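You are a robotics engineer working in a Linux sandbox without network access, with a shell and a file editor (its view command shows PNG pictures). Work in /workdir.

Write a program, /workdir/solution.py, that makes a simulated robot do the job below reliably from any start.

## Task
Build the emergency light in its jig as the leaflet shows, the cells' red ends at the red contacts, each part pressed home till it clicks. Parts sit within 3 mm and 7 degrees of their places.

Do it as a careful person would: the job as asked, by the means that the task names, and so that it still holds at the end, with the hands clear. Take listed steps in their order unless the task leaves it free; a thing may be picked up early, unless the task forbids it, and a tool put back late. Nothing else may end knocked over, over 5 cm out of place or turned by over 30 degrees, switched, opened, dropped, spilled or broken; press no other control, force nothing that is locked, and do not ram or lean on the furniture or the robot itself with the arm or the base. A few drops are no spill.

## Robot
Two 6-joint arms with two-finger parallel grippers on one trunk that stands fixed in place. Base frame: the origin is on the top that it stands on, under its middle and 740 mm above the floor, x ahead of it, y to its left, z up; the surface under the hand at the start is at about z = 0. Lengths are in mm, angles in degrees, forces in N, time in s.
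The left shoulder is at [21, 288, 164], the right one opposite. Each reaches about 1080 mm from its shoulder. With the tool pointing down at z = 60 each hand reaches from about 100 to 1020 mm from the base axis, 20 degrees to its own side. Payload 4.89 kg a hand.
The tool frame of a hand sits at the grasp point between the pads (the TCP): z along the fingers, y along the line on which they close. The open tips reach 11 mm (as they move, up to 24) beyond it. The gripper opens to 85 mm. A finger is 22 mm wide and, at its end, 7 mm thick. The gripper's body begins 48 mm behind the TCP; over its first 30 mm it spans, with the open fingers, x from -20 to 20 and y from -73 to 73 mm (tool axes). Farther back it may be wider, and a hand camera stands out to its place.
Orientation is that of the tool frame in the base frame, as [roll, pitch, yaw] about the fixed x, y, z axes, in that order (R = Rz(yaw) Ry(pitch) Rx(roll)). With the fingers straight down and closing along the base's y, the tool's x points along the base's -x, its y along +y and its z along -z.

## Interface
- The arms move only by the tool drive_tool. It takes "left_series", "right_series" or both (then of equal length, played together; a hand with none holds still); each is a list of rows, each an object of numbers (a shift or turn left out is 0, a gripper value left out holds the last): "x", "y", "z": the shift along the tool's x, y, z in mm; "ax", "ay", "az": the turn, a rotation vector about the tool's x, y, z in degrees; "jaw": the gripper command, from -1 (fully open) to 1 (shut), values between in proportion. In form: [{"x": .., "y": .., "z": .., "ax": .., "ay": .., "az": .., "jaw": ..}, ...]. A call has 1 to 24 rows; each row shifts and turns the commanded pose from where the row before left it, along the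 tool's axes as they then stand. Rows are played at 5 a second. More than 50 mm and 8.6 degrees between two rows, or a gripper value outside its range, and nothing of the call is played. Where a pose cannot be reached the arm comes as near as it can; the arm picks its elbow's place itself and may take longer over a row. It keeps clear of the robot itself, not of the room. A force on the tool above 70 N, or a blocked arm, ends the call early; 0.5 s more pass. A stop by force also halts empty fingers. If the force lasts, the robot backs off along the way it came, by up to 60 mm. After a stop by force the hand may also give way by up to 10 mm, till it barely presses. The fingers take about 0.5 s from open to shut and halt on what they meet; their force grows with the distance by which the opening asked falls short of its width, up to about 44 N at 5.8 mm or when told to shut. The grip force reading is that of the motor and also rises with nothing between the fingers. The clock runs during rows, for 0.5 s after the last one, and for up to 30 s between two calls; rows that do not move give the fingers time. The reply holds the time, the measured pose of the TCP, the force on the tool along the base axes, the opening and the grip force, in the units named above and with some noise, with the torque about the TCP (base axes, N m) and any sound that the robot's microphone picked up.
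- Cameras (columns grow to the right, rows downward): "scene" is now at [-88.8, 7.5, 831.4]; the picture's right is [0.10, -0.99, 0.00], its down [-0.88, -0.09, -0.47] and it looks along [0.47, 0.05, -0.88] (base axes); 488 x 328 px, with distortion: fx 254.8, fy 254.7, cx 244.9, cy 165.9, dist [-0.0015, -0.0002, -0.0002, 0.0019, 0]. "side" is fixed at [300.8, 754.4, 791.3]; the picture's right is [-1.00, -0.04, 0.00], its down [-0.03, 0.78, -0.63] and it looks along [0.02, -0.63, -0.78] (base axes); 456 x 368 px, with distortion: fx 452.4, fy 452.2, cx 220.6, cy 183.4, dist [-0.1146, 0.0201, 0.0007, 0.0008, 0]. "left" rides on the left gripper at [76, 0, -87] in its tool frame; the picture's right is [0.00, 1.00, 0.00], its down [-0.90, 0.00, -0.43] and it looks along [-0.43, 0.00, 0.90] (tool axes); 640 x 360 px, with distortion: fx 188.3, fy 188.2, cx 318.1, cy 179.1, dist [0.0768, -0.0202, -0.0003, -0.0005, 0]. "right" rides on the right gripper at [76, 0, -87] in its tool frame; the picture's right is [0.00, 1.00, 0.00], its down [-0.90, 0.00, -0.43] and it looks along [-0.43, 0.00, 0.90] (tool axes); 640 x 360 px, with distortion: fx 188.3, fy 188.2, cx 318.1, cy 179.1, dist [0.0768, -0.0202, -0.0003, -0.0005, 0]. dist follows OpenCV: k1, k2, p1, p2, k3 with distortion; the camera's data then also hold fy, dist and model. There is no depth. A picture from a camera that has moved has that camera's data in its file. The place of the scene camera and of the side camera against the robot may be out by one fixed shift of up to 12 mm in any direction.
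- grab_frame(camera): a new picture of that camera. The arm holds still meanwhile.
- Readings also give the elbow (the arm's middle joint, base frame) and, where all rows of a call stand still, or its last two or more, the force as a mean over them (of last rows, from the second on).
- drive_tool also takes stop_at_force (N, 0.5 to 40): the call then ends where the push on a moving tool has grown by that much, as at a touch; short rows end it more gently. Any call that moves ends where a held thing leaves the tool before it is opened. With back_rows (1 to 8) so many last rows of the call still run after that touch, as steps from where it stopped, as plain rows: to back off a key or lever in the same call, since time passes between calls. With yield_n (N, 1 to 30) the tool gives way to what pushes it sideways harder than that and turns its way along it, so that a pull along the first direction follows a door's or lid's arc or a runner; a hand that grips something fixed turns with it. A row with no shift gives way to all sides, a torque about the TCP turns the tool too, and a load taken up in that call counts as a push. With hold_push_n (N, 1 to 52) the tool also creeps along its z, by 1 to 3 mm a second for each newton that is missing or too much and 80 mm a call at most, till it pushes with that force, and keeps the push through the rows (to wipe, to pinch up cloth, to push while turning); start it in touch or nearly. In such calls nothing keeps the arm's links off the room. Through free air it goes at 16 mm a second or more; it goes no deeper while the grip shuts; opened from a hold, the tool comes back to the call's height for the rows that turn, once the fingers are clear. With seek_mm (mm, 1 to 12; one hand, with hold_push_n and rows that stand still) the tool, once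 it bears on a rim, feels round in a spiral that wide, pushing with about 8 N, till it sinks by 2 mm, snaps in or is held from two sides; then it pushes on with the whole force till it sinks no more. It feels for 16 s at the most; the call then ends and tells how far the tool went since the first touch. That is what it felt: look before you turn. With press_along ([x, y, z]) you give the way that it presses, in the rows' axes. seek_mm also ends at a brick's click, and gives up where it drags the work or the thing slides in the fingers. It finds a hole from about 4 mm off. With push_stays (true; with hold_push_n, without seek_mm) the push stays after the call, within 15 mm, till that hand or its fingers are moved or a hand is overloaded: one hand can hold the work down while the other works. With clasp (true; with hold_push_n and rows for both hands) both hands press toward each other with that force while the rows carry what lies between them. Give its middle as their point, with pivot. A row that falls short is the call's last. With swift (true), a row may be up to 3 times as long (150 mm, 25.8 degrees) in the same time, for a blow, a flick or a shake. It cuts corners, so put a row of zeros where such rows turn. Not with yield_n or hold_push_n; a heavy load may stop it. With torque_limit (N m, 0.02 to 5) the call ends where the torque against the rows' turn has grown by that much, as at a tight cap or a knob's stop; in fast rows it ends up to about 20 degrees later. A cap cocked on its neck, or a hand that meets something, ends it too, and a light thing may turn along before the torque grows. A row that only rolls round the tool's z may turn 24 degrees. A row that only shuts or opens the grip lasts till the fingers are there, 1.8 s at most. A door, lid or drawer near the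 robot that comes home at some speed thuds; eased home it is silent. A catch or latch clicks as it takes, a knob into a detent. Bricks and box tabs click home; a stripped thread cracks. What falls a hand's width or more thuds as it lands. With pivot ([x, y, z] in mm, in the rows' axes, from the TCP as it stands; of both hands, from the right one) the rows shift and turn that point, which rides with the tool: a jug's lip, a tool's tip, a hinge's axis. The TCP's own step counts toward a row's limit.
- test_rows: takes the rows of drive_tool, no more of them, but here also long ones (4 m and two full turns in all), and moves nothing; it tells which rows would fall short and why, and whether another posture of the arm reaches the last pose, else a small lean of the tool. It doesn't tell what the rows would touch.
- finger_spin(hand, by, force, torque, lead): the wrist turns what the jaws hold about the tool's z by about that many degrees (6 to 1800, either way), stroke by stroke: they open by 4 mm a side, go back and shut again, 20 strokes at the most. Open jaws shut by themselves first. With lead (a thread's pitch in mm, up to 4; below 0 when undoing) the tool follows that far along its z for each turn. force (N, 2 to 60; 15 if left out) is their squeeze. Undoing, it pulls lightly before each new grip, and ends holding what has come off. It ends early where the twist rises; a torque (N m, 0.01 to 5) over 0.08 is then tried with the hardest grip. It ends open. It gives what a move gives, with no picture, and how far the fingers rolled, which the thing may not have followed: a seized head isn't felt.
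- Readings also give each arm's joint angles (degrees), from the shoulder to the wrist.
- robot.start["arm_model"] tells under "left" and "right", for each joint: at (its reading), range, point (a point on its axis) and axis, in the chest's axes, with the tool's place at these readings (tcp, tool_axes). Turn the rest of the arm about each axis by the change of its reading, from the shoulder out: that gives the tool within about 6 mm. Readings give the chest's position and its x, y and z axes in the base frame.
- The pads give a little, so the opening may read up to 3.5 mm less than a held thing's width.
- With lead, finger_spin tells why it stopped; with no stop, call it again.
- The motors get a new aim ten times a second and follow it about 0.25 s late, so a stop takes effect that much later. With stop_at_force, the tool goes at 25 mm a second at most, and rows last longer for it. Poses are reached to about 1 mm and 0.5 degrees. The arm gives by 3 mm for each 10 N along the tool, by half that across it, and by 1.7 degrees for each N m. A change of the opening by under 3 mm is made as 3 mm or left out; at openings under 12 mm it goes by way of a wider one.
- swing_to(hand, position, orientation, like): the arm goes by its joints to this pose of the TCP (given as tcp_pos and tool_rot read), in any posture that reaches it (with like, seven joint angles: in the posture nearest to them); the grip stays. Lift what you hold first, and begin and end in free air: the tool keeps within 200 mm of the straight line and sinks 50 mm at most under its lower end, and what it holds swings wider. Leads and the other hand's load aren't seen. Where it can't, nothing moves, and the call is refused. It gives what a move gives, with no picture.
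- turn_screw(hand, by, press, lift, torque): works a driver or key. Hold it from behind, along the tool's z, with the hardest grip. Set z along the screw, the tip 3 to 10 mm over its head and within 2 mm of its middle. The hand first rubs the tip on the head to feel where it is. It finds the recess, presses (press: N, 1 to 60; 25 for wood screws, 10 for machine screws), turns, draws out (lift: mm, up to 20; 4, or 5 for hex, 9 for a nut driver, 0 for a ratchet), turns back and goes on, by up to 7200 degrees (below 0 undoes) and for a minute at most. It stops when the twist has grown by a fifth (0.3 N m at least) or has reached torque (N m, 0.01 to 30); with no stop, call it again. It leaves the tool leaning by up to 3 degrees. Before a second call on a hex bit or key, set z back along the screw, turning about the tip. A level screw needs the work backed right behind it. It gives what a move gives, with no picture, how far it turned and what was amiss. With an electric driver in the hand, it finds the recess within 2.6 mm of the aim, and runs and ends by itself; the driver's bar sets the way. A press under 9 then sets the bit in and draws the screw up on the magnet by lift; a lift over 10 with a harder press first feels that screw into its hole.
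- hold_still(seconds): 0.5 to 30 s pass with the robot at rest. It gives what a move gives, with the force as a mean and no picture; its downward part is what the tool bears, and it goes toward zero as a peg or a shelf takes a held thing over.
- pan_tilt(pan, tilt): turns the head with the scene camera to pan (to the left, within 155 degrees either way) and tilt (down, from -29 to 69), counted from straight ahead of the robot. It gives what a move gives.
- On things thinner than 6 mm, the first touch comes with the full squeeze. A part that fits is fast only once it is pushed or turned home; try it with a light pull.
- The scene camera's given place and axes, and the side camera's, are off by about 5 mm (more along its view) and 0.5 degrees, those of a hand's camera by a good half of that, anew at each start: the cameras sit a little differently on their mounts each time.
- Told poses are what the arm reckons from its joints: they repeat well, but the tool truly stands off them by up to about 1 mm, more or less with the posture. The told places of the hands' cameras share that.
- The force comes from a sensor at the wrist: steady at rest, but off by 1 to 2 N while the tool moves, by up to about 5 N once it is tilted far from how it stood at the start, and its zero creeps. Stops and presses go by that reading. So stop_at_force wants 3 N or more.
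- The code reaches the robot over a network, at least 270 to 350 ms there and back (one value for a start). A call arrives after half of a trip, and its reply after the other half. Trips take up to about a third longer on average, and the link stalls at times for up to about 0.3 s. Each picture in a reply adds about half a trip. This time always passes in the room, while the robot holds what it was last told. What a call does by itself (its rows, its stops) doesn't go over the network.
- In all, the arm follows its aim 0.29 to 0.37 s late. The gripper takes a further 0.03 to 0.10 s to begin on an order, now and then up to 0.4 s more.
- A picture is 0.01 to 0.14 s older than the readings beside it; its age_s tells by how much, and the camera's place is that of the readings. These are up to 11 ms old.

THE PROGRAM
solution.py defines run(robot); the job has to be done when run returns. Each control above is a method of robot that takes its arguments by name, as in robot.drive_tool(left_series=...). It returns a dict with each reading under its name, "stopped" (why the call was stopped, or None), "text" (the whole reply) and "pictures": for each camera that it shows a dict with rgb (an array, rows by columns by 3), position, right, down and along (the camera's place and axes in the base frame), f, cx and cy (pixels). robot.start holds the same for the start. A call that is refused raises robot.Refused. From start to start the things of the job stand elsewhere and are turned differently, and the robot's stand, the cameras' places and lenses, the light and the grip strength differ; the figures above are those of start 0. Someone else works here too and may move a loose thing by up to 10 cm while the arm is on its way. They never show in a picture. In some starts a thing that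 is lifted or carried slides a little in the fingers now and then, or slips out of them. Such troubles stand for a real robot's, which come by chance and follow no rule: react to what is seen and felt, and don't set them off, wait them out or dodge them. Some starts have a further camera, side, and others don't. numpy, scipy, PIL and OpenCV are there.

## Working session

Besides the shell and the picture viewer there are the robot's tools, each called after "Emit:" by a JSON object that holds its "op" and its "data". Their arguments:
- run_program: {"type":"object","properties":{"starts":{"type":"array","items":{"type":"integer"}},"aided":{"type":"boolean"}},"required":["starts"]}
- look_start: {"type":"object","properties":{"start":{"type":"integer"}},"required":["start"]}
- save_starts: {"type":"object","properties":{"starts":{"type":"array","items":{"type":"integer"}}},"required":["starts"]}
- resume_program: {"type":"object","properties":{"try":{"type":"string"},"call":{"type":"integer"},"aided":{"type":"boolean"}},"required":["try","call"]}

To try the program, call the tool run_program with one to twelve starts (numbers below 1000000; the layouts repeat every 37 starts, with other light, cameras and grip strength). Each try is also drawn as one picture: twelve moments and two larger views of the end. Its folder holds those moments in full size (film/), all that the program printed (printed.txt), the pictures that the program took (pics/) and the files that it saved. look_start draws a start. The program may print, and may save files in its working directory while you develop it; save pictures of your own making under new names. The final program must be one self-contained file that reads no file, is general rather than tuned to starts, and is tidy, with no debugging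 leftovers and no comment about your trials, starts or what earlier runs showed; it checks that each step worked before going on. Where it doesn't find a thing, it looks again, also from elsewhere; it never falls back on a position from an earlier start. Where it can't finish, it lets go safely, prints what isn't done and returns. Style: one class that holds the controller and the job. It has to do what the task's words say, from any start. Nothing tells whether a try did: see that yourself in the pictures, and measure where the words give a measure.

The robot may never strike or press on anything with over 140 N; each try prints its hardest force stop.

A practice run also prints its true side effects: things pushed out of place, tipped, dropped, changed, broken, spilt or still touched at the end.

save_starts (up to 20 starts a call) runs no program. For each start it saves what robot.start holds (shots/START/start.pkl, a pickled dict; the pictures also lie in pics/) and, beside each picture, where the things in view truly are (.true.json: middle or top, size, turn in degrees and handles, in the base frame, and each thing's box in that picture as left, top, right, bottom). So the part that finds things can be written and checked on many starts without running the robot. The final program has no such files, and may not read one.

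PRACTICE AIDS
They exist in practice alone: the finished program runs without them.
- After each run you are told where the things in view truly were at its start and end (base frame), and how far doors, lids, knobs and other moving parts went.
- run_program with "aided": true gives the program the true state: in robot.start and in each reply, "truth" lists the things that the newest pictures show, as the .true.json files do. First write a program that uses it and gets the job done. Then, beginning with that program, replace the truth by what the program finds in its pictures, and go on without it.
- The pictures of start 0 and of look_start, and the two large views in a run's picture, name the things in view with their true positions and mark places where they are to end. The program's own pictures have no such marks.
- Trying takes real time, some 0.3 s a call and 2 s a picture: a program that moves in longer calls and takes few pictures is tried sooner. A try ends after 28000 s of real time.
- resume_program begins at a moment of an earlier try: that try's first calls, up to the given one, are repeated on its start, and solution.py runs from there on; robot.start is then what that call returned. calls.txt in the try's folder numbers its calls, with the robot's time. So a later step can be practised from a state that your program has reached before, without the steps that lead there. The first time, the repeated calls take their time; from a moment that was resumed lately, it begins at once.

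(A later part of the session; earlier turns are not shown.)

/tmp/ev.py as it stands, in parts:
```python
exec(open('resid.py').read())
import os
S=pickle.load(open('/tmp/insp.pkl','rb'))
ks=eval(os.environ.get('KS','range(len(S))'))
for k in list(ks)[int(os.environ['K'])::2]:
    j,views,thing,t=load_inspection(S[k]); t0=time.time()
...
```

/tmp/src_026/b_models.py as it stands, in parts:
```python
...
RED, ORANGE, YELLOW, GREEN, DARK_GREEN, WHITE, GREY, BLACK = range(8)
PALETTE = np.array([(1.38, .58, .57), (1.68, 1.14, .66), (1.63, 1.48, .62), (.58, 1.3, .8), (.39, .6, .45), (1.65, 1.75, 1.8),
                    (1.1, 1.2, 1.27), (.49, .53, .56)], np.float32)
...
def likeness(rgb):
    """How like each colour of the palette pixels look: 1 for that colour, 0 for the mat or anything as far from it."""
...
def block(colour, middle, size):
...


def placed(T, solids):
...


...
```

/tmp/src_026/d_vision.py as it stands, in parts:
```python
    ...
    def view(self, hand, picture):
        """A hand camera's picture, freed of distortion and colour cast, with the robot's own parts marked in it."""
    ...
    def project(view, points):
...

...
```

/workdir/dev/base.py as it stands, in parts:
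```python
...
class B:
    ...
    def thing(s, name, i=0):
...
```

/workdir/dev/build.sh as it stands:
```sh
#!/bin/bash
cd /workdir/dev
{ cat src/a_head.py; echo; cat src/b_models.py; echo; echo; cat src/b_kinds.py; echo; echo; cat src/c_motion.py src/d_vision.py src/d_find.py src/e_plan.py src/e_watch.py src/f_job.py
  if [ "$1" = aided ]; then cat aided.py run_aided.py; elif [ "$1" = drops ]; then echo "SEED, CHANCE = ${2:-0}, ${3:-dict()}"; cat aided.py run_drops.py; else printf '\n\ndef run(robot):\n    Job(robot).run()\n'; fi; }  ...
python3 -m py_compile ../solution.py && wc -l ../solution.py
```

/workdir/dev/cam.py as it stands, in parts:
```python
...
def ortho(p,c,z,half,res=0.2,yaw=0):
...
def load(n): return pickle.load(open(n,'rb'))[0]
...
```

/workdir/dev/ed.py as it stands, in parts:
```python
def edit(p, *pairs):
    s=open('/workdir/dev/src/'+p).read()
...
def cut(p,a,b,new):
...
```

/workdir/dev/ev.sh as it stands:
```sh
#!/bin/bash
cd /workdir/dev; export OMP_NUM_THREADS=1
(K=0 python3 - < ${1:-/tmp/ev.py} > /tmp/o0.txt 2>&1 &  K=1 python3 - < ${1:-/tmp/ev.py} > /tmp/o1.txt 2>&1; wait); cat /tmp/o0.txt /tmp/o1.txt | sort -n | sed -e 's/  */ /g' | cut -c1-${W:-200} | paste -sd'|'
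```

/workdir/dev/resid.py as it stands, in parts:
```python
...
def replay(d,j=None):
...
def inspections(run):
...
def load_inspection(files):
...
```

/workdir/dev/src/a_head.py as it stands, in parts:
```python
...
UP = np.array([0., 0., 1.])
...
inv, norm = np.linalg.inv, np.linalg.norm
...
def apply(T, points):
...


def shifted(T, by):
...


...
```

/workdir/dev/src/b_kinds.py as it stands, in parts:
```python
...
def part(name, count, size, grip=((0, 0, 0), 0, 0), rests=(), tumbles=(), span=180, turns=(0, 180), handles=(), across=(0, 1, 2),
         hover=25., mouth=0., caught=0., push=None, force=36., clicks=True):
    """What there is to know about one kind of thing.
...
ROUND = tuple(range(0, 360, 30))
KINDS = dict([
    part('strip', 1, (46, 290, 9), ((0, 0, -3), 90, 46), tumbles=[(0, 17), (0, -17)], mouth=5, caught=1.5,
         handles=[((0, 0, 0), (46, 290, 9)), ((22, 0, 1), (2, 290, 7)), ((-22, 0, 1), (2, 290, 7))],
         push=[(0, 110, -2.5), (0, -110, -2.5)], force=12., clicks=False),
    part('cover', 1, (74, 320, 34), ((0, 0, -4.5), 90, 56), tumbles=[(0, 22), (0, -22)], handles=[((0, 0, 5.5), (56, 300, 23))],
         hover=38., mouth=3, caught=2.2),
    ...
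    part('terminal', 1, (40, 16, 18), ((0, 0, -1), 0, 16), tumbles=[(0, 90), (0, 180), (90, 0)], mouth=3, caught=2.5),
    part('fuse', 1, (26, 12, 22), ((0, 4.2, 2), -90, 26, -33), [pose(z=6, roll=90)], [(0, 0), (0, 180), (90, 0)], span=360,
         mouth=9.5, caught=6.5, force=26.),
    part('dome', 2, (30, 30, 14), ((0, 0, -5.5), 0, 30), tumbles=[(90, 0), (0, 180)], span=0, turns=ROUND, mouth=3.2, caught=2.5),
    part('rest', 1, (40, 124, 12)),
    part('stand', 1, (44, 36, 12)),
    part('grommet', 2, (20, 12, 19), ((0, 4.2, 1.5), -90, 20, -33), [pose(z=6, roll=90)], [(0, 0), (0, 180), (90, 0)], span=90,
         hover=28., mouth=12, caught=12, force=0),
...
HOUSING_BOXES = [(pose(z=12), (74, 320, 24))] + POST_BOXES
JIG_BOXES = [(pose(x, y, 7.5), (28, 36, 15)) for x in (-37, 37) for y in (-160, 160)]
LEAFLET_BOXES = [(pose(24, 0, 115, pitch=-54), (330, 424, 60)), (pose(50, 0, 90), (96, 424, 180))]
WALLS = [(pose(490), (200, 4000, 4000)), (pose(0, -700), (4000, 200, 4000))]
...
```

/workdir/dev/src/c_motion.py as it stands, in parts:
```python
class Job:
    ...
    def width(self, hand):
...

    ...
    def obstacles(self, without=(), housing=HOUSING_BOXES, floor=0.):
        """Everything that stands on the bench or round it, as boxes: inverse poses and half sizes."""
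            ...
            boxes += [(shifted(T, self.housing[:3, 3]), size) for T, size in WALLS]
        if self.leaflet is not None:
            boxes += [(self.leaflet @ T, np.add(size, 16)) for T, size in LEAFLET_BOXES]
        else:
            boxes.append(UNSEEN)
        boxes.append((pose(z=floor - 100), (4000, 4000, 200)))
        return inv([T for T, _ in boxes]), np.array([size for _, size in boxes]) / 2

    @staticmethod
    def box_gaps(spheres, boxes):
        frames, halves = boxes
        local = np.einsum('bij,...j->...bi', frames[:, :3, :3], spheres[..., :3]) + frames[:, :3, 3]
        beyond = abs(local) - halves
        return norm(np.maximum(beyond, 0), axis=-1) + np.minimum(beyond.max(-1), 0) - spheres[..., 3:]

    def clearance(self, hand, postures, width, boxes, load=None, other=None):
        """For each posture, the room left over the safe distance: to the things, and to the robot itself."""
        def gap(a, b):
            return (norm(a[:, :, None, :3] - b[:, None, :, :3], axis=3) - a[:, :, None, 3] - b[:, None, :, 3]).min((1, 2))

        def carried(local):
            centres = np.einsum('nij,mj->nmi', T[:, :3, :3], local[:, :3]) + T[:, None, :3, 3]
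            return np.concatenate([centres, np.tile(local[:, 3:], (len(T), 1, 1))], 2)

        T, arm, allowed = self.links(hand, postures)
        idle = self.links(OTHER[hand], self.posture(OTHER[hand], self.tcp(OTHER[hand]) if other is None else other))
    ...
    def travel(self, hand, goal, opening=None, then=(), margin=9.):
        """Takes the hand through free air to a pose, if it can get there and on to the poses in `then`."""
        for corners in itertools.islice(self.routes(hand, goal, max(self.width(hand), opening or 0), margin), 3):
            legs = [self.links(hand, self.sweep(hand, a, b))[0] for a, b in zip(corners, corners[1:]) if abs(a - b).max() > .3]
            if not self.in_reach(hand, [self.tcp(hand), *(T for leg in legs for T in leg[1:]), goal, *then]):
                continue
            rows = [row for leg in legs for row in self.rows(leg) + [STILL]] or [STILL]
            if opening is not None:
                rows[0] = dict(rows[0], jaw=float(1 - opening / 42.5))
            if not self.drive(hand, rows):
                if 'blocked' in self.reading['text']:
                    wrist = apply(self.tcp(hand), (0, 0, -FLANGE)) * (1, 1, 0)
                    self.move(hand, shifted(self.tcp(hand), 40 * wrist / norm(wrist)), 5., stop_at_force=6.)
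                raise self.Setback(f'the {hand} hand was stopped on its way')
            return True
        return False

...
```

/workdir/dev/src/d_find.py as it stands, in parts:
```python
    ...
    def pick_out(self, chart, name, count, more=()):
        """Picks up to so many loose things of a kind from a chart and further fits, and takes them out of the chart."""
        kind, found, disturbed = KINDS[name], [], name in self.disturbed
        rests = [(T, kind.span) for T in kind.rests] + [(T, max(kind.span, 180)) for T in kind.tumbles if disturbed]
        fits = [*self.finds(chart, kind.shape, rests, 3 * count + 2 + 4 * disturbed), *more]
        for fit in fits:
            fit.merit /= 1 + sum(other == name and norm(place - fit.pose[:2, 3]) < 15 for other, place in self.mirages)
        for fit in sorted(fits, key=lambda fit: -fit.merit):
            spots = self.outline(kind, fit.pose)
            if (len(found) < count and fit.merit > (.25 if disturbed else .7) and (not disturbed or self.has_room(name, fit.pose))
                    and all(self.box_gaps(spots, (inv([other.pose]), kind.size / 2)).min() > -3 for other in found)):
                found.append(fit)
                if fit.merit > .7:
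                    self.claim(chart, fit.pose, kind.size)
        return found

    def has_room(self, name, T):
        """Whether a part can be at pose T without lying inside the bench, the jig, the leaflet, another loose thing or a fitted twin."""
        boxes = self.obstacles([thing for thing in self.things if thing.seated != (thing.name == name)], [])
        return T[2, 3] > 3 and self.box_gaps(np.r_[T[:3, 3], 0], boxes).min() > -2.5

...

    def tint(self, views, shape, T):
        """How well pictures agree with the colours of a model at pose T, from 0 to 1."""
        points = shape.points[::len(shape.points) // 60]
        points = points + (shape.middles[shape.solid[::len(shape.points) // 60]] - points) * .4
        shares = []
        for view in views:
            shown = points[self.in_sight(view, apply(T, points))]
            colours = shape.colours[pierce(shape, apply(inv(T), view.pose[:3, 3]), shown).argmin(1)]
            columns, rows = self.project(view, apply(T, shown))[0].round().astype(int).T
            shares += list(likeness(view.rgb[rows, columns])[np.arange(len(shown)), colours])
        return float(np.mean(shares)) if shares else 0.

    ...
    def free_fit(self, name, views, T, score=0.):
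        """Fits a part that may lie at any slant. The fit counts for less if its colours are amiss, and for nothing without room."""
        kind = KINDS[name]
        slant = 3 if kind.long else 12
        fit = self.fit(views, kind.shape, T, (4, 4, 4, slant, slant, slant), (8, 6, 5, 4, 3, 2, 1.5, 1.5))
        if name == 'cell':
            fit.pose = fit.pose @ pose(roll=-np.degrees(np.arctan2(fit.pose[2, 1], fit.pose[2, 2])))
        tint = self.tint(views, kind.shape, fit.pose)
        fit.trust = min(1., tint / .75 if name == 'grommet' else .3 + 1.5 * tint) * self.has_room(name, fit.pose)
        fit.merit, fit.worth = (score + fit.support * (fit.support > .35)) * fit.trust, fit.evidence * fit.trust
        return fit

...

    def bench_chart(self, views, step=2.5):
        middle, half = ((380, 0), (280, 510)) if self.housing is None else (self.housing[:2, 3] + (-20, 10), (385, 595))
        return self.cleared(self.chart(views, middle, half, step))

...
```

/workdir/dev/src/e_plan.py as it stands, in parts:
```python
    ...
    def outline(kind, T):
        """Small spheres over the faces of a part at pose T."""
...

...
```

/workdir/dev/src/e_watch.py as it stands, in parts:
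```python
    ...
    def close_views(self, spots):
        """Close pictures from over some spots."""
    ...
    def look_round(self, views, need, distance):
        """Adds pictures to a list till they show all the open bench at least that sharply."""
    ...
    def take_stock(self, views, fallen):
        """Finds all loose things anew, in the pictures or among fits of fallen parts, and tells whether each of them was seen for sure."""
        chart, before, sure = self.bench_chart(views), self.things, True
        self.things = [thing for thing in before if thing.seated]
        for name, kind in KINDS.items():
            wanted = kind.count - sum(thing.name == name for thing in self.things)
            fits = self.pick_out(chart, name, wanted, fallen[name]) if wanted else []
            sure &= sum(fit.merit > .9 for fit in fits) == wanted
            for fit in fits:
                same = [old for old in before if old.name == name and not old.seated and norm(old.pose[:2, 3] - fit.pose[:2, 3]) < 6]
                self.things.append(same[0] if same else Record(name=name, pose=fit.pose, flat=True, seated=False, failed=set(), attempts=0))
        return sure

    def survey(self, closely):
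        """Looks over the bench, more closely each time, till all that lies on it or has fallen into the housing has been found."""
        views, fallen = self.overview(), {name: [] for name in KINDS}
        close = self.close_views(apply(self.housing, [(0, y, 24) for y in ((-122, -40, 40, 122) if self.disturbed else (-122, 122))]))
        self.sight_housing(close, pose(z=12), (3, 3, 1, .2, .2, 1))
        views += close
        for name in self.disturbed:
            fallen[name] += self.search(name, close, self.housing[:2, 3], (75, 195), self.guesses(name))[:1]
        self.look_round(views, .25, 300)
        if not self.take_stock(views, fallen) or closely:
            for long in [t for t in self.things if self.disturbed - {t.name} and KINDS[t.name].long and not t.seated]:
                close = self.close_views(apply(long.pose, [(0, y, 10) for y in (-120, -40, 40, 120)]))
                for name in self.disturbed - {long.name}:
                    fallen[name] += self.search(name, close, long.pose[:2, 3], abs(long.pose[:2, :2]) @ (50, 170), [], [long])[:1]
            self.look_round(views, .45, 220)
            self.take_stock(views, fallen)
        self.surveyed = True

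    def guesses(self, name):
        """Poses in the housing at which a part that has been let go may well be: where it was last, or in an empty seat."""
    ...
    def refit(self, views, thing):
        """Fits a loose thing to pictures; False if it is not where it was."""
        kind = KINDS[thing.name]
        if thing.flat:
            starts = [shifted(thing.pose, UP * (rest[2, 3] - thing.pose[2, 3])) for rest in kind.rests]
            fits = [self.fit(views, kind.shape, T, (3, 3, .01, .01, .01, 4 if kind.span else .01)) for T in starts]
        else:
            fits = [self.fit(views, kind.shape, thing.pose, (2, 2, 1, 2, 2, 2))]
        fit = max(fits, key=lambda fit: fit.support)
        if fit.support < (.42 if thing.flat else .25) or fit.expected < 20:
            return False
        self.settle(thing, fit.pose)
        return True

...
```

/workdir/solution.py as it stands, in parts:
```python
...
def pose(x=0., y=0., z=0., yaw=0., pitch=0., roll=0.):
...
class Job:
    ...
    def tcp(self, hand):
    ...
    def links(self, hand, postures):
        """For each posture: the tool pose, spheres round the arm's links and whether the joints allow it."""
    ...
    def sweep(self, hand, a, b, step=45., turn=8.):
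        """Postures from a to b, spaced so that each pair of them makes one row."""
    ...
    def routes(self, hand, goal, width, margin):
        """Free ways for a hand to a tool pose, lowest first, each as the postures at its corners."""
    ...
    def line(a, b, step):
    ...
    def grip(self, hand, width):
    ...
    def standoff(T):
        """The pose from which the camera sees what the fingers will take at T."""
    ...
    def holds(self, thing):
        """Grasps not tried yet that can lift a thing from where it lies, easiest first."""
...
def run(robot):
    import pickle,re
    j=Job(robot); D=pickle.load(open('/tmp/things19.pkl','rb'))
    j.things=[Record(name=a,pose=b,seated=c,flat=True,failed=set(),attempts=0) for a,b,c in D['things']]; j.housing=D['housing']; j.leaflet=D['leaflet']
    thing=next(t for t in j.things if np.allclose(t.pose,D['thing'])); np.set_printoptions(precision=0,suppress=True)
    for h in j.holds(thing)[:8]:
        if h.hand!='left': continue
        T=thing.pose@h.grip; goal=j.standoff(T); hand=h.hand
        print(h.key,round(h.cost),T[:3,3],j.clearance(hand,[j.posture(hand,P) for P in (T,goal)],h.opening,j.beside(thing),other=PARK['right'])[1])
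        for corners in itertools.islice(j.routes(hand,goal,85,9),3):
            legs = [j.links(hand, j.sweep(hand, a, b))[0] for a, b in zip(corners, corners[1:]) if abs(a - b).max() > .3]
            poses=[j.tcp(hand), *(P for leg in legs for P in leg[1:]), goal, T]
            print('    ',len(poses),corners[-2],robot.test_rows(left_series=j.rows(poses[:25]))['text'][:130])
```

Emit:
{"op": "resume_program", "data": {"try": "027_start19", "call": 74}}

```text
start 19: the program ran to its end; ended at 136 s after 18 calls; force stops 0; side effects: none; picture: runs/030_start19/film.png
truly, at the start (base frame, mm): white led strip middle [158.0, 118.0, 5.0], turned 98.0 degrees; green cell middle [403.0, -191.0, 7.0], turned 32.0 degrees; green cell middle [279.0, -224.0, 13.0], turned -103.0 degrees; green cell middle [471.0, -204.0, 7.0], turned -67.0 degrees; charger board middle [391.0, 467.0, 9.0], turned 155.0 degrees; red fuse middle [375.0, 337.0, 6.0], turned 163.0 degrees; terminal block middle [418.0, 296.0, 9.0], turned -84.0 degrees; cable grommet middle [284.0, 344.0, 6.0], turned -137.0 degrees; opal dome middle [166.0, -88.0, 7.0], turned 4.0 degrees; opal dome middle [196.0, -238.0, 7.0], turned 33.0 degrees; pilot cap middle [383.0, -284.0, 7.0], turned 65.0 degrees; clear cover middle [418.0, 58.0, 17.0], turned -89.0 degrees; emergency light leaflet middle [583.0, 115.0, 133.0], turned -93.0 degrees; cell rest middle [278.0, -225.0, 6.0], turned -103.0 degrees; fuse stand middle [295.0, 400.0, 6.0], turned -90.0 degrees; emergency light housing middle [300.0, 70.0, 21.0], turned -90.0 degrees
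truly, at the end (base frame, mm): white led strip middle [158.0, 118.0, 5.0], turned 98.0 degrees; green cell middle [403.0, -191.0, 7.0], turned 32.0 degrees; green cell middle [279.0, -224.0, 13.0], turned -103.0 degrees; green cell middle [471.0, -204.0, 7.0], turned -67.0 degrees; charger board middle [391.0, 467.0, 9.0], turned 155.0 degrees; red fuse middle [375.0, 337.0, 6.0], turned 163.0 degrees; terminal block middle [418.0, 296.0, 9.0], turned -84.0 degrees; cable grommet middle [148.0, 367.0, 6.0], turned 7.0 degrees; cable grommet middle [300.0, 229.0, 15.0], turned -90.0 degrees; opal dome middle [166.0, -88.0, 7.0], turned 4.0 degrees; opal dome middle [196.0, -238.0, 7.0], turned 33.0 degrees; pilot cap middle [383.0, -284.0, 7.0], turned 65.0 degrees; clear cover middle [402.0, 6.0, 17.0], turned -89.0 degrees; fuse stand middle [295.0, 400.0, 6.0], turned -90.0 degrees; emergency light housing middle [300.0, 70.0, 21.0], turned -90.0 degrees; emergency light leaflet middle [583.0, 115.0, 133.0], turned -93.0 degrees
e 
('left', 5, 52, 3) 194 [158. 368.  25.] [-12.  17.]
     7 [ 21. 285.  69.  51.  11.  -8.] left hand would fall short: row 6 (row 6: the arm would meet the robot's body; short by 37.0 mm and 0.0 degrees; no clear posture 
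     7 [ 21. 285.  84.  51.  11.  -8.] left hand would fall short: row 6 (row 6: the arm would meet the robot's body; short by 37.0 mm and 0.0 degrees; no clear posture 
     9 [ 21. 285. 104.  51.  11.  -8.] left hand would fall short: row 8 (row 8: the arm would meet the robot's body; short by 37.0 mm and 0.0 degrees; no clear posture 
('left', 0, 62, 3) 201 [150. 355.  23.] [-13.  14.]
     16 [-45. 301.  62.  56.  33. -20.] left hand would fall short: row 11, 12, 15 (row 11: the arm would meet the robot's body; short by 4.0 mm and 6.0 degrees; no clear
     16 [-45. 301.  77.  56.  33. -20.] left hand would fall short: row 12, 13, 15 (row 12: the arm would meet the robot's body; short by 3.0 mm and 6.0 degrees; no clear
     17 [-45. 301.  97.  56.  33. -20.] left hand would fall short: row 13, 14, 16 (row 13: the arm would meet the robot's body; short by 10.0 mm and 0.0 degrees; no clea
('left', 0, 52, 3) 203 [150. 356.  25.] [-14.  12.]
     15 [-41. 272.  69.  44.  32. -29.] left hand would fall short: row 10, 11, 14 (row 10: the arm would meet the robot's body; short by 5.0 mm and 7.0 degrees; no clear
     15 [-41. 272.  84.  44.  32. -29.] left hand would fall short: row 11, 12, 14 (row 11: the arm would meet the robot's body; short by 2.0 mm and 3.0 degrees; no clear
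     17 [-41. 272. 104.  44.  32. -29.] left hand would fall short: row 13, 14, 16 (row 13: the arm would meet the robot's body; short by 9.0 mm and 0.0 degrees; no clear
('left', -4, -38, 3) 245 [156. 367.  27.] [-12.  13.]
     28 [ 23. 230.  62.  37.  10. 167.] every row is in reach
     30 [ 23. 340.  77.  37.  10. 167.] every row is in reach
     30 [ 23. 340.  92.  37.  10. 167.] every row is in reach
('left', 0, 38, 3) 250 [149. 358.  27.] [-14.   8.]
     14 [-33. 217.  62.  27.  28. -43.] left hand would fall short: row 10, 11, 13 (row 10: the arm would meet the robot's body; short by 7.0 mm and 7.0 degrees; no clear
     15 [-33. 217.  77.  27.  28. -43.] left hand would fall short: row 10, 11, 12, 14 (row 10: the arm would meet the robot's body; short by 6.0 mm and 7.0 degrees; no c
     15 [-33. 217.  92.  27.  28. -43.] left hand would fall short: row 12, 14 (row 12: the arm would meet the robot's body; short by 30.0 mm and 0.0 degrees; no clear po
```

```bash
cd /workdir/dev; head -8 ../runs/030_start19/printed.txt | cut -c1-200; python3 - <<'EOF'
s=open('/workdir/solution.py').read()
s=s[:s.index('    for h in j.holds(thing)[:8]:')]
s+='''    H=[h for h in j.holds(thing)[:4] if h.hand=='left']
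    for mode in ('plain','jaw','shut'):
      if mode=='shut': j.grip('left',31)
      for h in H:
        T=thing.pose@h.grip; goal=j.standoff(T); hand=h.hand
        for corners in itertools.islice(j.routes(hand,goal,85,9),1):
            legs = [j.links(hand, j.sweep(hand, a, b))[0] for a, b in zip(corners, corners[1:]) if abs(a - b).max() > .3]
            poses=[j.tcp(hand), *(P for leg in legs for P in leg[1:]), goal, *j.line(goal,T,8)[1:]]
            rows=j.rows(poses[:25])
            if mode=='jaw': rows[0]['jaw']=float(1-31/42.5)
            print(mode,h.key,len(rows),robot.test_rows(left_series=rows)['text'][:130])
'''
open('/workdir/solution.py','w').write(s)
EOF
```

```text
('left', 5, 62, 3) 192 [160. 368.  23.] [-11.  19.]
     8 [ 19. 315.  62.  61.  11.  -6.] left hand would fall short: row 7 (row 7: the arm would meet the robot's body; short by 30.0 mm and 0.0 degrees; no clear posture 
     8 [ 19. 315.  77.  61.  11.  -6.] left hand would fall short: row 7 (row 7: the arm would meet the robot's body; short by 30.0 mm and 0.0 degrees; no clear posture 
     9 [ 19. 315.  97.  61.  11.  -6.] left hand would fall short: row 8 (row 8: the arm would meet the robot's body; short by 30.0 mm and 0.0 degrees; no clear posture 
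('left', 5, 52, 3) 194 [158. 368.  25.] [-12.  17.]
     7 [ 21. 285.  69.  51.  11.  -8.] left hand would fall short: row 6 (row 6: the arm would meet the robot's body; short by 37.0 mm and 0.0 degrees; no clear posture 
     7 [ 21. 285.  84.  51.  11.  -8.] left hand would fall short: row 6 (row 6: the arm would meet the robot's body; short by 37.0 mm and 0.0 degrees; no clear posture 
     9 [ 21. 285. 104.  51.  11.  -8.] left hand would fall short: row 8 (row 8: the arm would meet the robot's body; short by 37.0 mm and 0.0 degrees; no clear posture 
```

Emit:
{"op": "resume_program", "data": {"try": "027_start19", "call": 74}}

```text
start 19: the program ran to its end; ended at 136 s after 13 calls; force stops 0; side effects: none; picture: runs/031_start19/film.png
truly, at the start (base frame, mm): white led strip middle [158.0, 118.0, 5.0], turned 98.0 degrees; green cell middle [403.0, -191.0, 7.0], turned 32.0 degrees; green cell middle [279.0, -224.0, 13.0], turned -103.0 degrees; green cell middle [471.0, -204.0, 7.0], turned -67.0 degrees; charger board middle [391.0, 467.0, 9.0], turned 155.0 degrees; red fuse middle [375.0, 337.0, 6.0], turned 163.0 degrees; terminal block middle [418.0, 296.0, 9.0], turned -84.0 degrees; cable grommet middle [284.0, 344.0, 6.0], turned -137.0 degrees; opal dome middle [166.0, -88.0, 7.0], turned 4.0 degrees; opal dome middle [196.0, -238.0, 7.0], turned 33.0 degrees; pilot cap middle [383.0, -284.0, 7.0], turned 65.0 degrees; clear cover middle [418.0, 58.0, 17.0], turned -89.0 degrees; emergency light leaflet middle [583.0, 115.0, 133.0], turned -93.0 degrees; cell rest middle [278.0, -225.0, 6.0], turned -103.0 degrees; fuse stand middle [295.0, 400.0, 6.0], turned -90.0 degrees; emergency light housing middle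 [300.0, 70.0, 21.0], turned -90.0 degrees
truly, at the end (base frame, mm): white led strip middle [158.0, 118.0, 5.0], turned 98.0 degrees; green cell middle [403.0, -191.0, 7.0], turned 32.0 degrees; green cell middle [279.0, -224.0, 13.0], turned -103.0 degrees; green cell middle [471.0, -204.0, 7.0], turned -67.0 degrees; charger board middle [391.0, 467.0, 9.0], turned 155.0 degrees; red fuse middle [375.0, 337.0, 6.0], turned 163.0 degrees; terminal block middle [418.0, 296.0, 9.0], turned -84.0 degrees; cable grommet middle [148.0, 367.0, 6.0], turned 7.0 degrees; cable grommet middle [300.0, 229.0, 15.0], turned -90.0 degrees; opal dome middle [166.0, -88.0, 7.0], turned 4.0 degrees; opal dome middle [196.0, -238.0, 7.0], turned 33.0 degrees; pilot cap middle [383.0, -284.0, 7.0], turned 65.0 degrees; clear cover middle [402.0, 6.0, 17.0], turned -89.0 degrees; fuse stand middle [295.0, 400.0, 6.0], turned -90.0 degrees; emergency light housing middle [300.0, 70.0, 21.0], turned -90.0 degrees; emergency light leaflet middle [583.0, 115.0, 133.0], turned -93.0 degrees
plain ('left', 5, 62, 3) 11 left hand would fall short: row 8, 9, 10, 11 (row 8: the arm would meet the robot's body; short by 7.0 mm and 0.0 degrees; no clea
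plain ('left', 5, 52, 3) 10 left hand would fall short: row 6, 7, 8, 9, 10 (row 6: the arm would meet the robot's body; short by 6.0 mm and 0.0 degrees; no cl
plain ('left', 0, 62, 3) 19 left hand would fall short: row 11, 12, 15, 16, 17, 18, 19 (row 11: the arm would meet the robot's body; short by 4.0 mm and 6.0 d
plain ('left', 0, 52, 3) 18 left hand would fall short: row 10, 11, 14, 15, 16, 17, 18 (row 10: the arm would meet the robot's body; short by 5.0 mm and 7.0 d
jaw ('left', 5, 62, 3) 11 left hand would fall short: row 8, 9, 10, 11 (row 8: the arm would meet the robot's body; short by 7.0 mm and 0.0 degrees; no clea
jaw ('left', 5, 52, 3) 10 left hand would fall short: row 6, 7, 8, 9, 10 (row 6: the arm would meet the robot's body; short by 6.0 mm and 0.0 degrees; no cl
jaw ('left', 0, 62, 3) 19 left hand would fall short: row 11, 12, 15, 16, 17, 18, 19 (row 11: the arm would meet the robot's body; short by 4.0 mm and 6.0 d
jaw ('left', 0, 52, 3) 18 left hand would fall short: row 10, 11, 14, 15, 16, 17, 18 (row 10: the arm would meet the robot's body; short by 5.0 mm and 7.0 d
shut ('left', 5, 62, 3) 11 every row is in reach
shut ('left', 5, 52, 3) 10 every row is in reach
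shut ('left', 0, 62, 3) 19 left hand would fall short: row 10, 11, 15, 16, 17, 18, 19 (row 10: the arm would meet the robot's body; short by 5.0 mm and 6.0 d
shut ('left', 0, 52, 3) 18 left hand would fall short: row 10, 11, 14, 15, 16, 17, 18 (row 10: the arm would meet the robot's body; short by 6.0 mm and 8.0 d
```

```bash
cd /workdir/dev; export OMP_NUM_THREADS=1; cat > /tmp/x.py <<'EOF'
exec(open('resid.py').read())
fs=[f for f in sorted(glob.glob('/workdir/runs/027_start24/v*survey*.pkl'))][:2]
ims=[]
for f in fs:
    d=rec(f); j,v=replay(d)
    side=np.sign((v.pose[:3,3]-j.housing[:3,3])[1])
    for z in (15,): ims.append(ortho(j,v,j.housing@pose(0,150*side),(65,40),.2,z))
    p=j.project(v,apply(j.housing,[(44,170*side,15),(-44,170*side,15)]))[0].round().astype(int); print(v.rgb[p[:,1],p[:,0]],likeness(v.rgb[p[:,1],p[:,0]]))
cv2.imwrite('/workdir/pics/a.png',np.hstack(ims)[...,::-1])
EOF
python3 - < /tmp/x.py
```

```text
[[1.05 0.92 0.82]
 [0.91 0.93 0.93]] [[0.48 0.53 0.46 0.   0.   0.24 0.26 0.  ]
 [0.33 0.37 0.32 0.   0.17 0.31 0.52 0.  ]]
[[1.29 0.76 0.58]
 [0.96 0.78 0.71]] [[0.78 0.79 0.59 0.   0.   0.   0.   0.  ]
 [0.53 0.55 0.46 0.   0.   0.09 0.04 0.  ]]
```

View /workdir/pics/a.png

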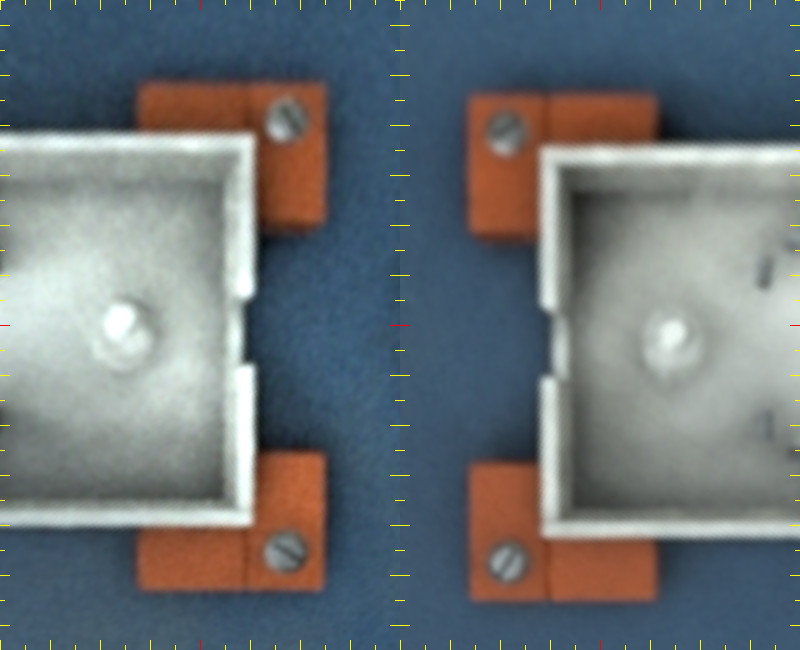

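```bash
cd /workdir/dev; export OMP_NUM_THREADS=1; cat > /tmp/e.py <<'EOF'
exec(open('ed.py').read())
edit('b_kinds.py',
 ('''JIG_BOXES = [(pose(x, y, 7.5), (28, 36, 15)) for x in (-37, 37) for y in (-160, 160)]
''','''JIG_BOXES = [(pose(x * i, y * j, 7.5), size) for i in (-1, 1) for j in (-1, 1)
             for x, y, size in ((36.5, 169, (30, 18, 15)), (44, 150, (15, 24, 15)))]
'''),
 ('''    part('fuse', 1, (26, 12, 22), ((0, 4.2, 2), -90, 26, -33), [pose(z=6, roll=90)], [(0, 0), (0, 180), (90, 0)], span=360,
         mouth=9.5, caught=6.5, force=26.),
    part('dome', 2, (30, 30, 14), ((0, 0, -5.5), 0, 30), tumbles=[(90, 0), (0, 180)], span=0, turns=ROUND, mouth=3.2, caught=2.5),
''','''    part('dome', 2, (30, 30, 14), ((0, 0, -5.5), 0, 30), tumbles=[(90, 0), (0, 180)], span=0, turns=ROUND, mouth=3.2, caught=2.5),
    part('fuse', 1, (26, 12, 22), ((0, 4.2, 2), -90, 26, -33), [pose(z=6, roll=90)], [(0, 0), (0, 180), (90, 0)], span=360,
         mouth=9.5, caught=6.5, force=26.),
'''))
edit('c_motion.py',
 ('''        for corners in itertools.islice(self.routes(hand, goal, max(self.width(hand), opening or 0), margin), 3):
''','''        if opening is not None and opening < self.width(hand) - 4:
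            self.grip(hand, opening)
        for corners in itertools.islice(self.routes(hand, goal, max(self.width(hand), opening or 0), margin), 3):
'''))
cut('d_find.py','    def has_room(','    def tint(','''    def plausible(self, name, T):
        """Whether a part at pose T would rest on something, without lying inside the bench, the jig, a loose thing or a fitted twin."""
        twins = [thing for thing in self.things if thing.name == name and not thing.seated]
        solid = self.obstacles(twins + [thing for thing in self.things if thing.name != name and thing.seated], [])
        borne = self.box_gaps(self.outline(KINDS[name], T), self.obstacles(twins)).min() < 6
        return borne and T[2, 3] > 3 and self.box_gaps(np.r_[T[:3, 3], 0], solid).min() > -2.5

    def strange(self, view, others):
        """How like each colour the pixels look, except where the jig, the work or other things account for that colour."""
        solids = placed(self.housing, self.assembly.solids + [block(-1, T[:3, 3], size) for T, size in JIG_BOXES])
        solids += [solid for thing in others for solid in placed(thing.pose, KINDS[thing.name].shape.solids)]
        known, shades = np.full(view.depth.shape, len(PALETTE), np.int8), likeness(view.rgb)
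        for colour, corners in sorted(solids, key=lambda solid: solid[1][:, 2].mean()):
            pixels, depth = self.project(view, corners)
            if depth.min() > 10:
                cv2.fillConvexPoly(known, cv2.convexHull(pixels.round().astype(np.int32)), colour)
        saturation = np.ptp(view.rgb, axis=2, keepdims=True) / (view.rgb.max(2, keepdims=True) + .15)
        shades[..., :WHITE] = np.clip(saturation * 8 - 1.2, 0, 1) * np.clip(shades[..., :WHITE] * 4 - 1, 0, 1)
        for colour in range(len(PALETTE)):
            explained = (known == colour) | (known < 0) & (colour <= YELLOW)
            shades[cv2.dilate(np.uint8(explained), np.ones((5, 5))) > 0, colour] = 0
        return shades

''')
edit('d_find.py',
 ('(not disturbed or self.has_room(name, fit.pose))','(not disturbed or self.plausible(name, fit.pose))'),
 ('* self.has_room(name, fit.pose)','* self.plausible(name, fit.pose)'),
 ('The fit counts for less if its colours are amiss, and for nothing without room.','The fit counts for less if its colours are amiss, and for nothing if implausible.'),
 ('''            shares += list(likeness(view.rgb[rows, columns])[np.arange(len(shown)), colours])
''','''            shades = likeness(view.rgb[rows, columns])
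            warm = shades[:, :GREEN]
            warm -= np.minimum(warm, 2 * (warm.max(1, keepdims=True) - warm))
            shares += list(shades[np.arange(len(shown)), colours])
'''),
 ('''    def bench_chart(''','''    @staticmethod
    def leftovers(chart, colour):
        """The two spots at which a chart still shows most of a colour."""
        amount = cv2.blur(np.float32(chart.likeness[..., colour]), (5, 5))
        for _ in range(2):
            spot = chart.places[np.unravel_index(amount.argmax(), amount.shape)]
            amount[norm(chart.places - spot, axis=2) < 90] = 0
            yield spot

    def bench_chart('''))
edit('e_watch.py',
 ('''        """Finds all loose things anew, in the pictures or among fits of fallen parts, and tells whether each of them was seen for sure."""
        chart, before, sure = self.bench_chart(views), self.things, True
''','''        """Finds all loose things anew, in the pictures or among fits of fallen parts. Returns spots to look at for those not surely seen."""
        chart, before, unsure = self.bench_chart(views), self.things, []
'''),
 ('''            sure &= sum(fit.merit > .9 for fit in fits) == wanted
''','''            unsure += [kind] * (sum(fit.merit > .9 for fit in fits) < wanted)
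'''),
 ('''        return sure
''','''        return [spot for kind in unsure for spot in self.leftovers(chart, kind.shape.colours[0])]
'''),
 ('if not self.take_stock(views, fallen) or closely:','if self.take_stock(views, fallen) or closely:'),
 ('''            self.look_round(views, .45, 220)
            self.take_stock(views, fallen)
''','''            self.look_round(views, .45, 220)
            close = self.close_views(self.take_stock(views, fallen))
            if close:
                self.take_stock(views + close, fallen)
'''),
 ('''        if thing.flat:
            starts = [shifted(thing.pose, UP * (rest[2, 3] - thing.pose[2, 3])) for rest in kind.rests]
            fits = [self.fit(views, kind.shape, T, (3, 3, .01, .01, .01, 4 if kind.span else .01)) for T in starts]
        else:
            fits = [self.fit(views, kind.shape, thing.pose, (2, 2, 1, 2, 2, 2))]
        fit = max(fits, key=lambda fit: fit.support)
''','''        if thing.flat:
            starts = [shifted(thing.pose, UP * (rest[2, 3] - thing.pose[2, 3])) for rest in kind.rests]
            fits = [self.fit(views, kind.shape, T, (3, 3, .01, .01, .01, 4 if kind.span else .01)) for T in starts]
        else:
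            fits = [self.fit(views, kind.shape, thing.pose, (2, 2, 1, 2, 2, 2))]
        on_rest = any((abs(apply(inv(t.pose), thing.pose[:3, 3])) < KINDS['rest'].size / 2 + 5).all() for t in self.things if t.name == 'rest')
        fit = max(fits, key=lambda fit: fit.support + .25 * (on_rest == (fit.pose[2, 3] > 10)))
'''))
EOF
python3 - < /tmp/e.py; grep -n "has_room" src/* *.py; sed -i 's/sure = super().take_stock(views, ih); s.note(.STOCK., len(views), sure,/sure = super().take_stock(views, ih); s.note("STOCK", len(views), len(sure),/' aided.py
cat > /tmp/x.py <<'EOF'
exec(open('resid.py').read())
import os
S=pickle.load(open('/tmp/insp2.pkl','rb'))
S+=inspections('027_start28')[6:]+inspections('027_start24')
for k in range(len(S))[int(os.environ['K'])::2]:
    if not any(n in S[k][0] for n in ('fuse','terminal','board')): continue
    j,views,thing,t=load_inspection(S[k])
    if thing.name not in j.disturbed: continue
    f=j.free_fit(thing.name,views,thing.pose)
    print(k,thing.name[:4],'%.2f'%j.tint(views,KINDS[thing.name].shape,f.pose),'s%.2f'%f.support,'' if j.plausible(thing.name,f.pose) else 'IMPL','FALSE' if not t or norm(f.pose[:3,3]-t['centre'])>8 else '')
EOF
./ev.sh /tmp/x.py
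```

```text
8 boar 0.24 s0.49 |9 boar 0.22 s0.18 FALSE|10 term 0.81 s0.80 |31 boar 0.58 s0.66 |32 boar 0.63 s0.83 |33 fuse 0.68 s0.88 FALSE|34 fuse 0.65 s0.51 |35 fuse 0.79 s0.85 |36 term 0.77 s0.78 |52 boar 0.32 s0.19 IMPL FALSE|53 boar 0.64 s0.78 |71 boar 0.61 s0.58 |72 fuse 0.80 s0.86 |73 fuse 0.78 s0.64 |74 fuse 0.46 s0.44 |75 fuse 0.82 s0.88 |76 fuse 0.83 s0.83 |77 term 0.72 s0.71 |78 term 0.72 s0.71 |88 boar 0.59 s0.57 |89 fuse 0.76 s0.90 |158 fuse 0.69 s0.38 |159 fuse 0.72 s0.61 |160 fuse 0.08 s0.08 IMPL FALSE|161 fuse 0.35 s0.11 IMPL FALSE|162 boar 0.13 s0.12 FALSE|163 boar 0.61 s0.72 |164 boar 0.59 s0.79 |165 term 0.74 s0.83 |168 fuse 0.77 s0.87 |182 boar 0.53 s0.74 |183 boar 0.60 s0.81 |194 boar 0.59 s0.58 |195 fuse 0.82 s0.85 |196 fuse 0.81 s0.84 |197 term 0.71 s0.74 |198 term 0.72 s0.73 |199 term 0.66 s0.77 |207 term 0.09 s0.07 IMPL FALSE|233 fuse 0.03 s0.04 IMPL FALSE|234 fuse 0.02 s0.04 IMPL FALSE|235 fuse 0.02 s0.03 IMPL FALSE|236 fuse 0.02 s0.03 IMPL FALSE|237 fuse 0.02 s0.03 IMPL FALSE|238 fuse 0.02 s0.03 IMPL FALSE|239 fuse 0.02 s0.04 IMPL FALSE|240 fuse 0.02 s0.04 IMPL FALSE|248 term 0.59 s0.29 FALSE|249 term 0.69 s0.55 |250 term 0.72 s0.74 
```

```bash
cd /workdir/dev; ./build.sh aided; python3 - <<'EOF'
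exec(open('resid.py').read())
S=pickle.load(open('/tmp/insp2.pkl','rb')); print(len(S))
S+=inspections('027_start28')[6:9]
for r in (24,25,26,27,33): S+=[f for f in inspections(f'027_start{r}') if len(f)>3]
pickle.dump(S,open('/tmp/insp.pkl','wb')); print(len(S))
EOF
(W=120 nohup ./ev.sh > /tmp/ev_all.txt 2>&1 &)
```

```text
1624 ../solution.py
233
257
```

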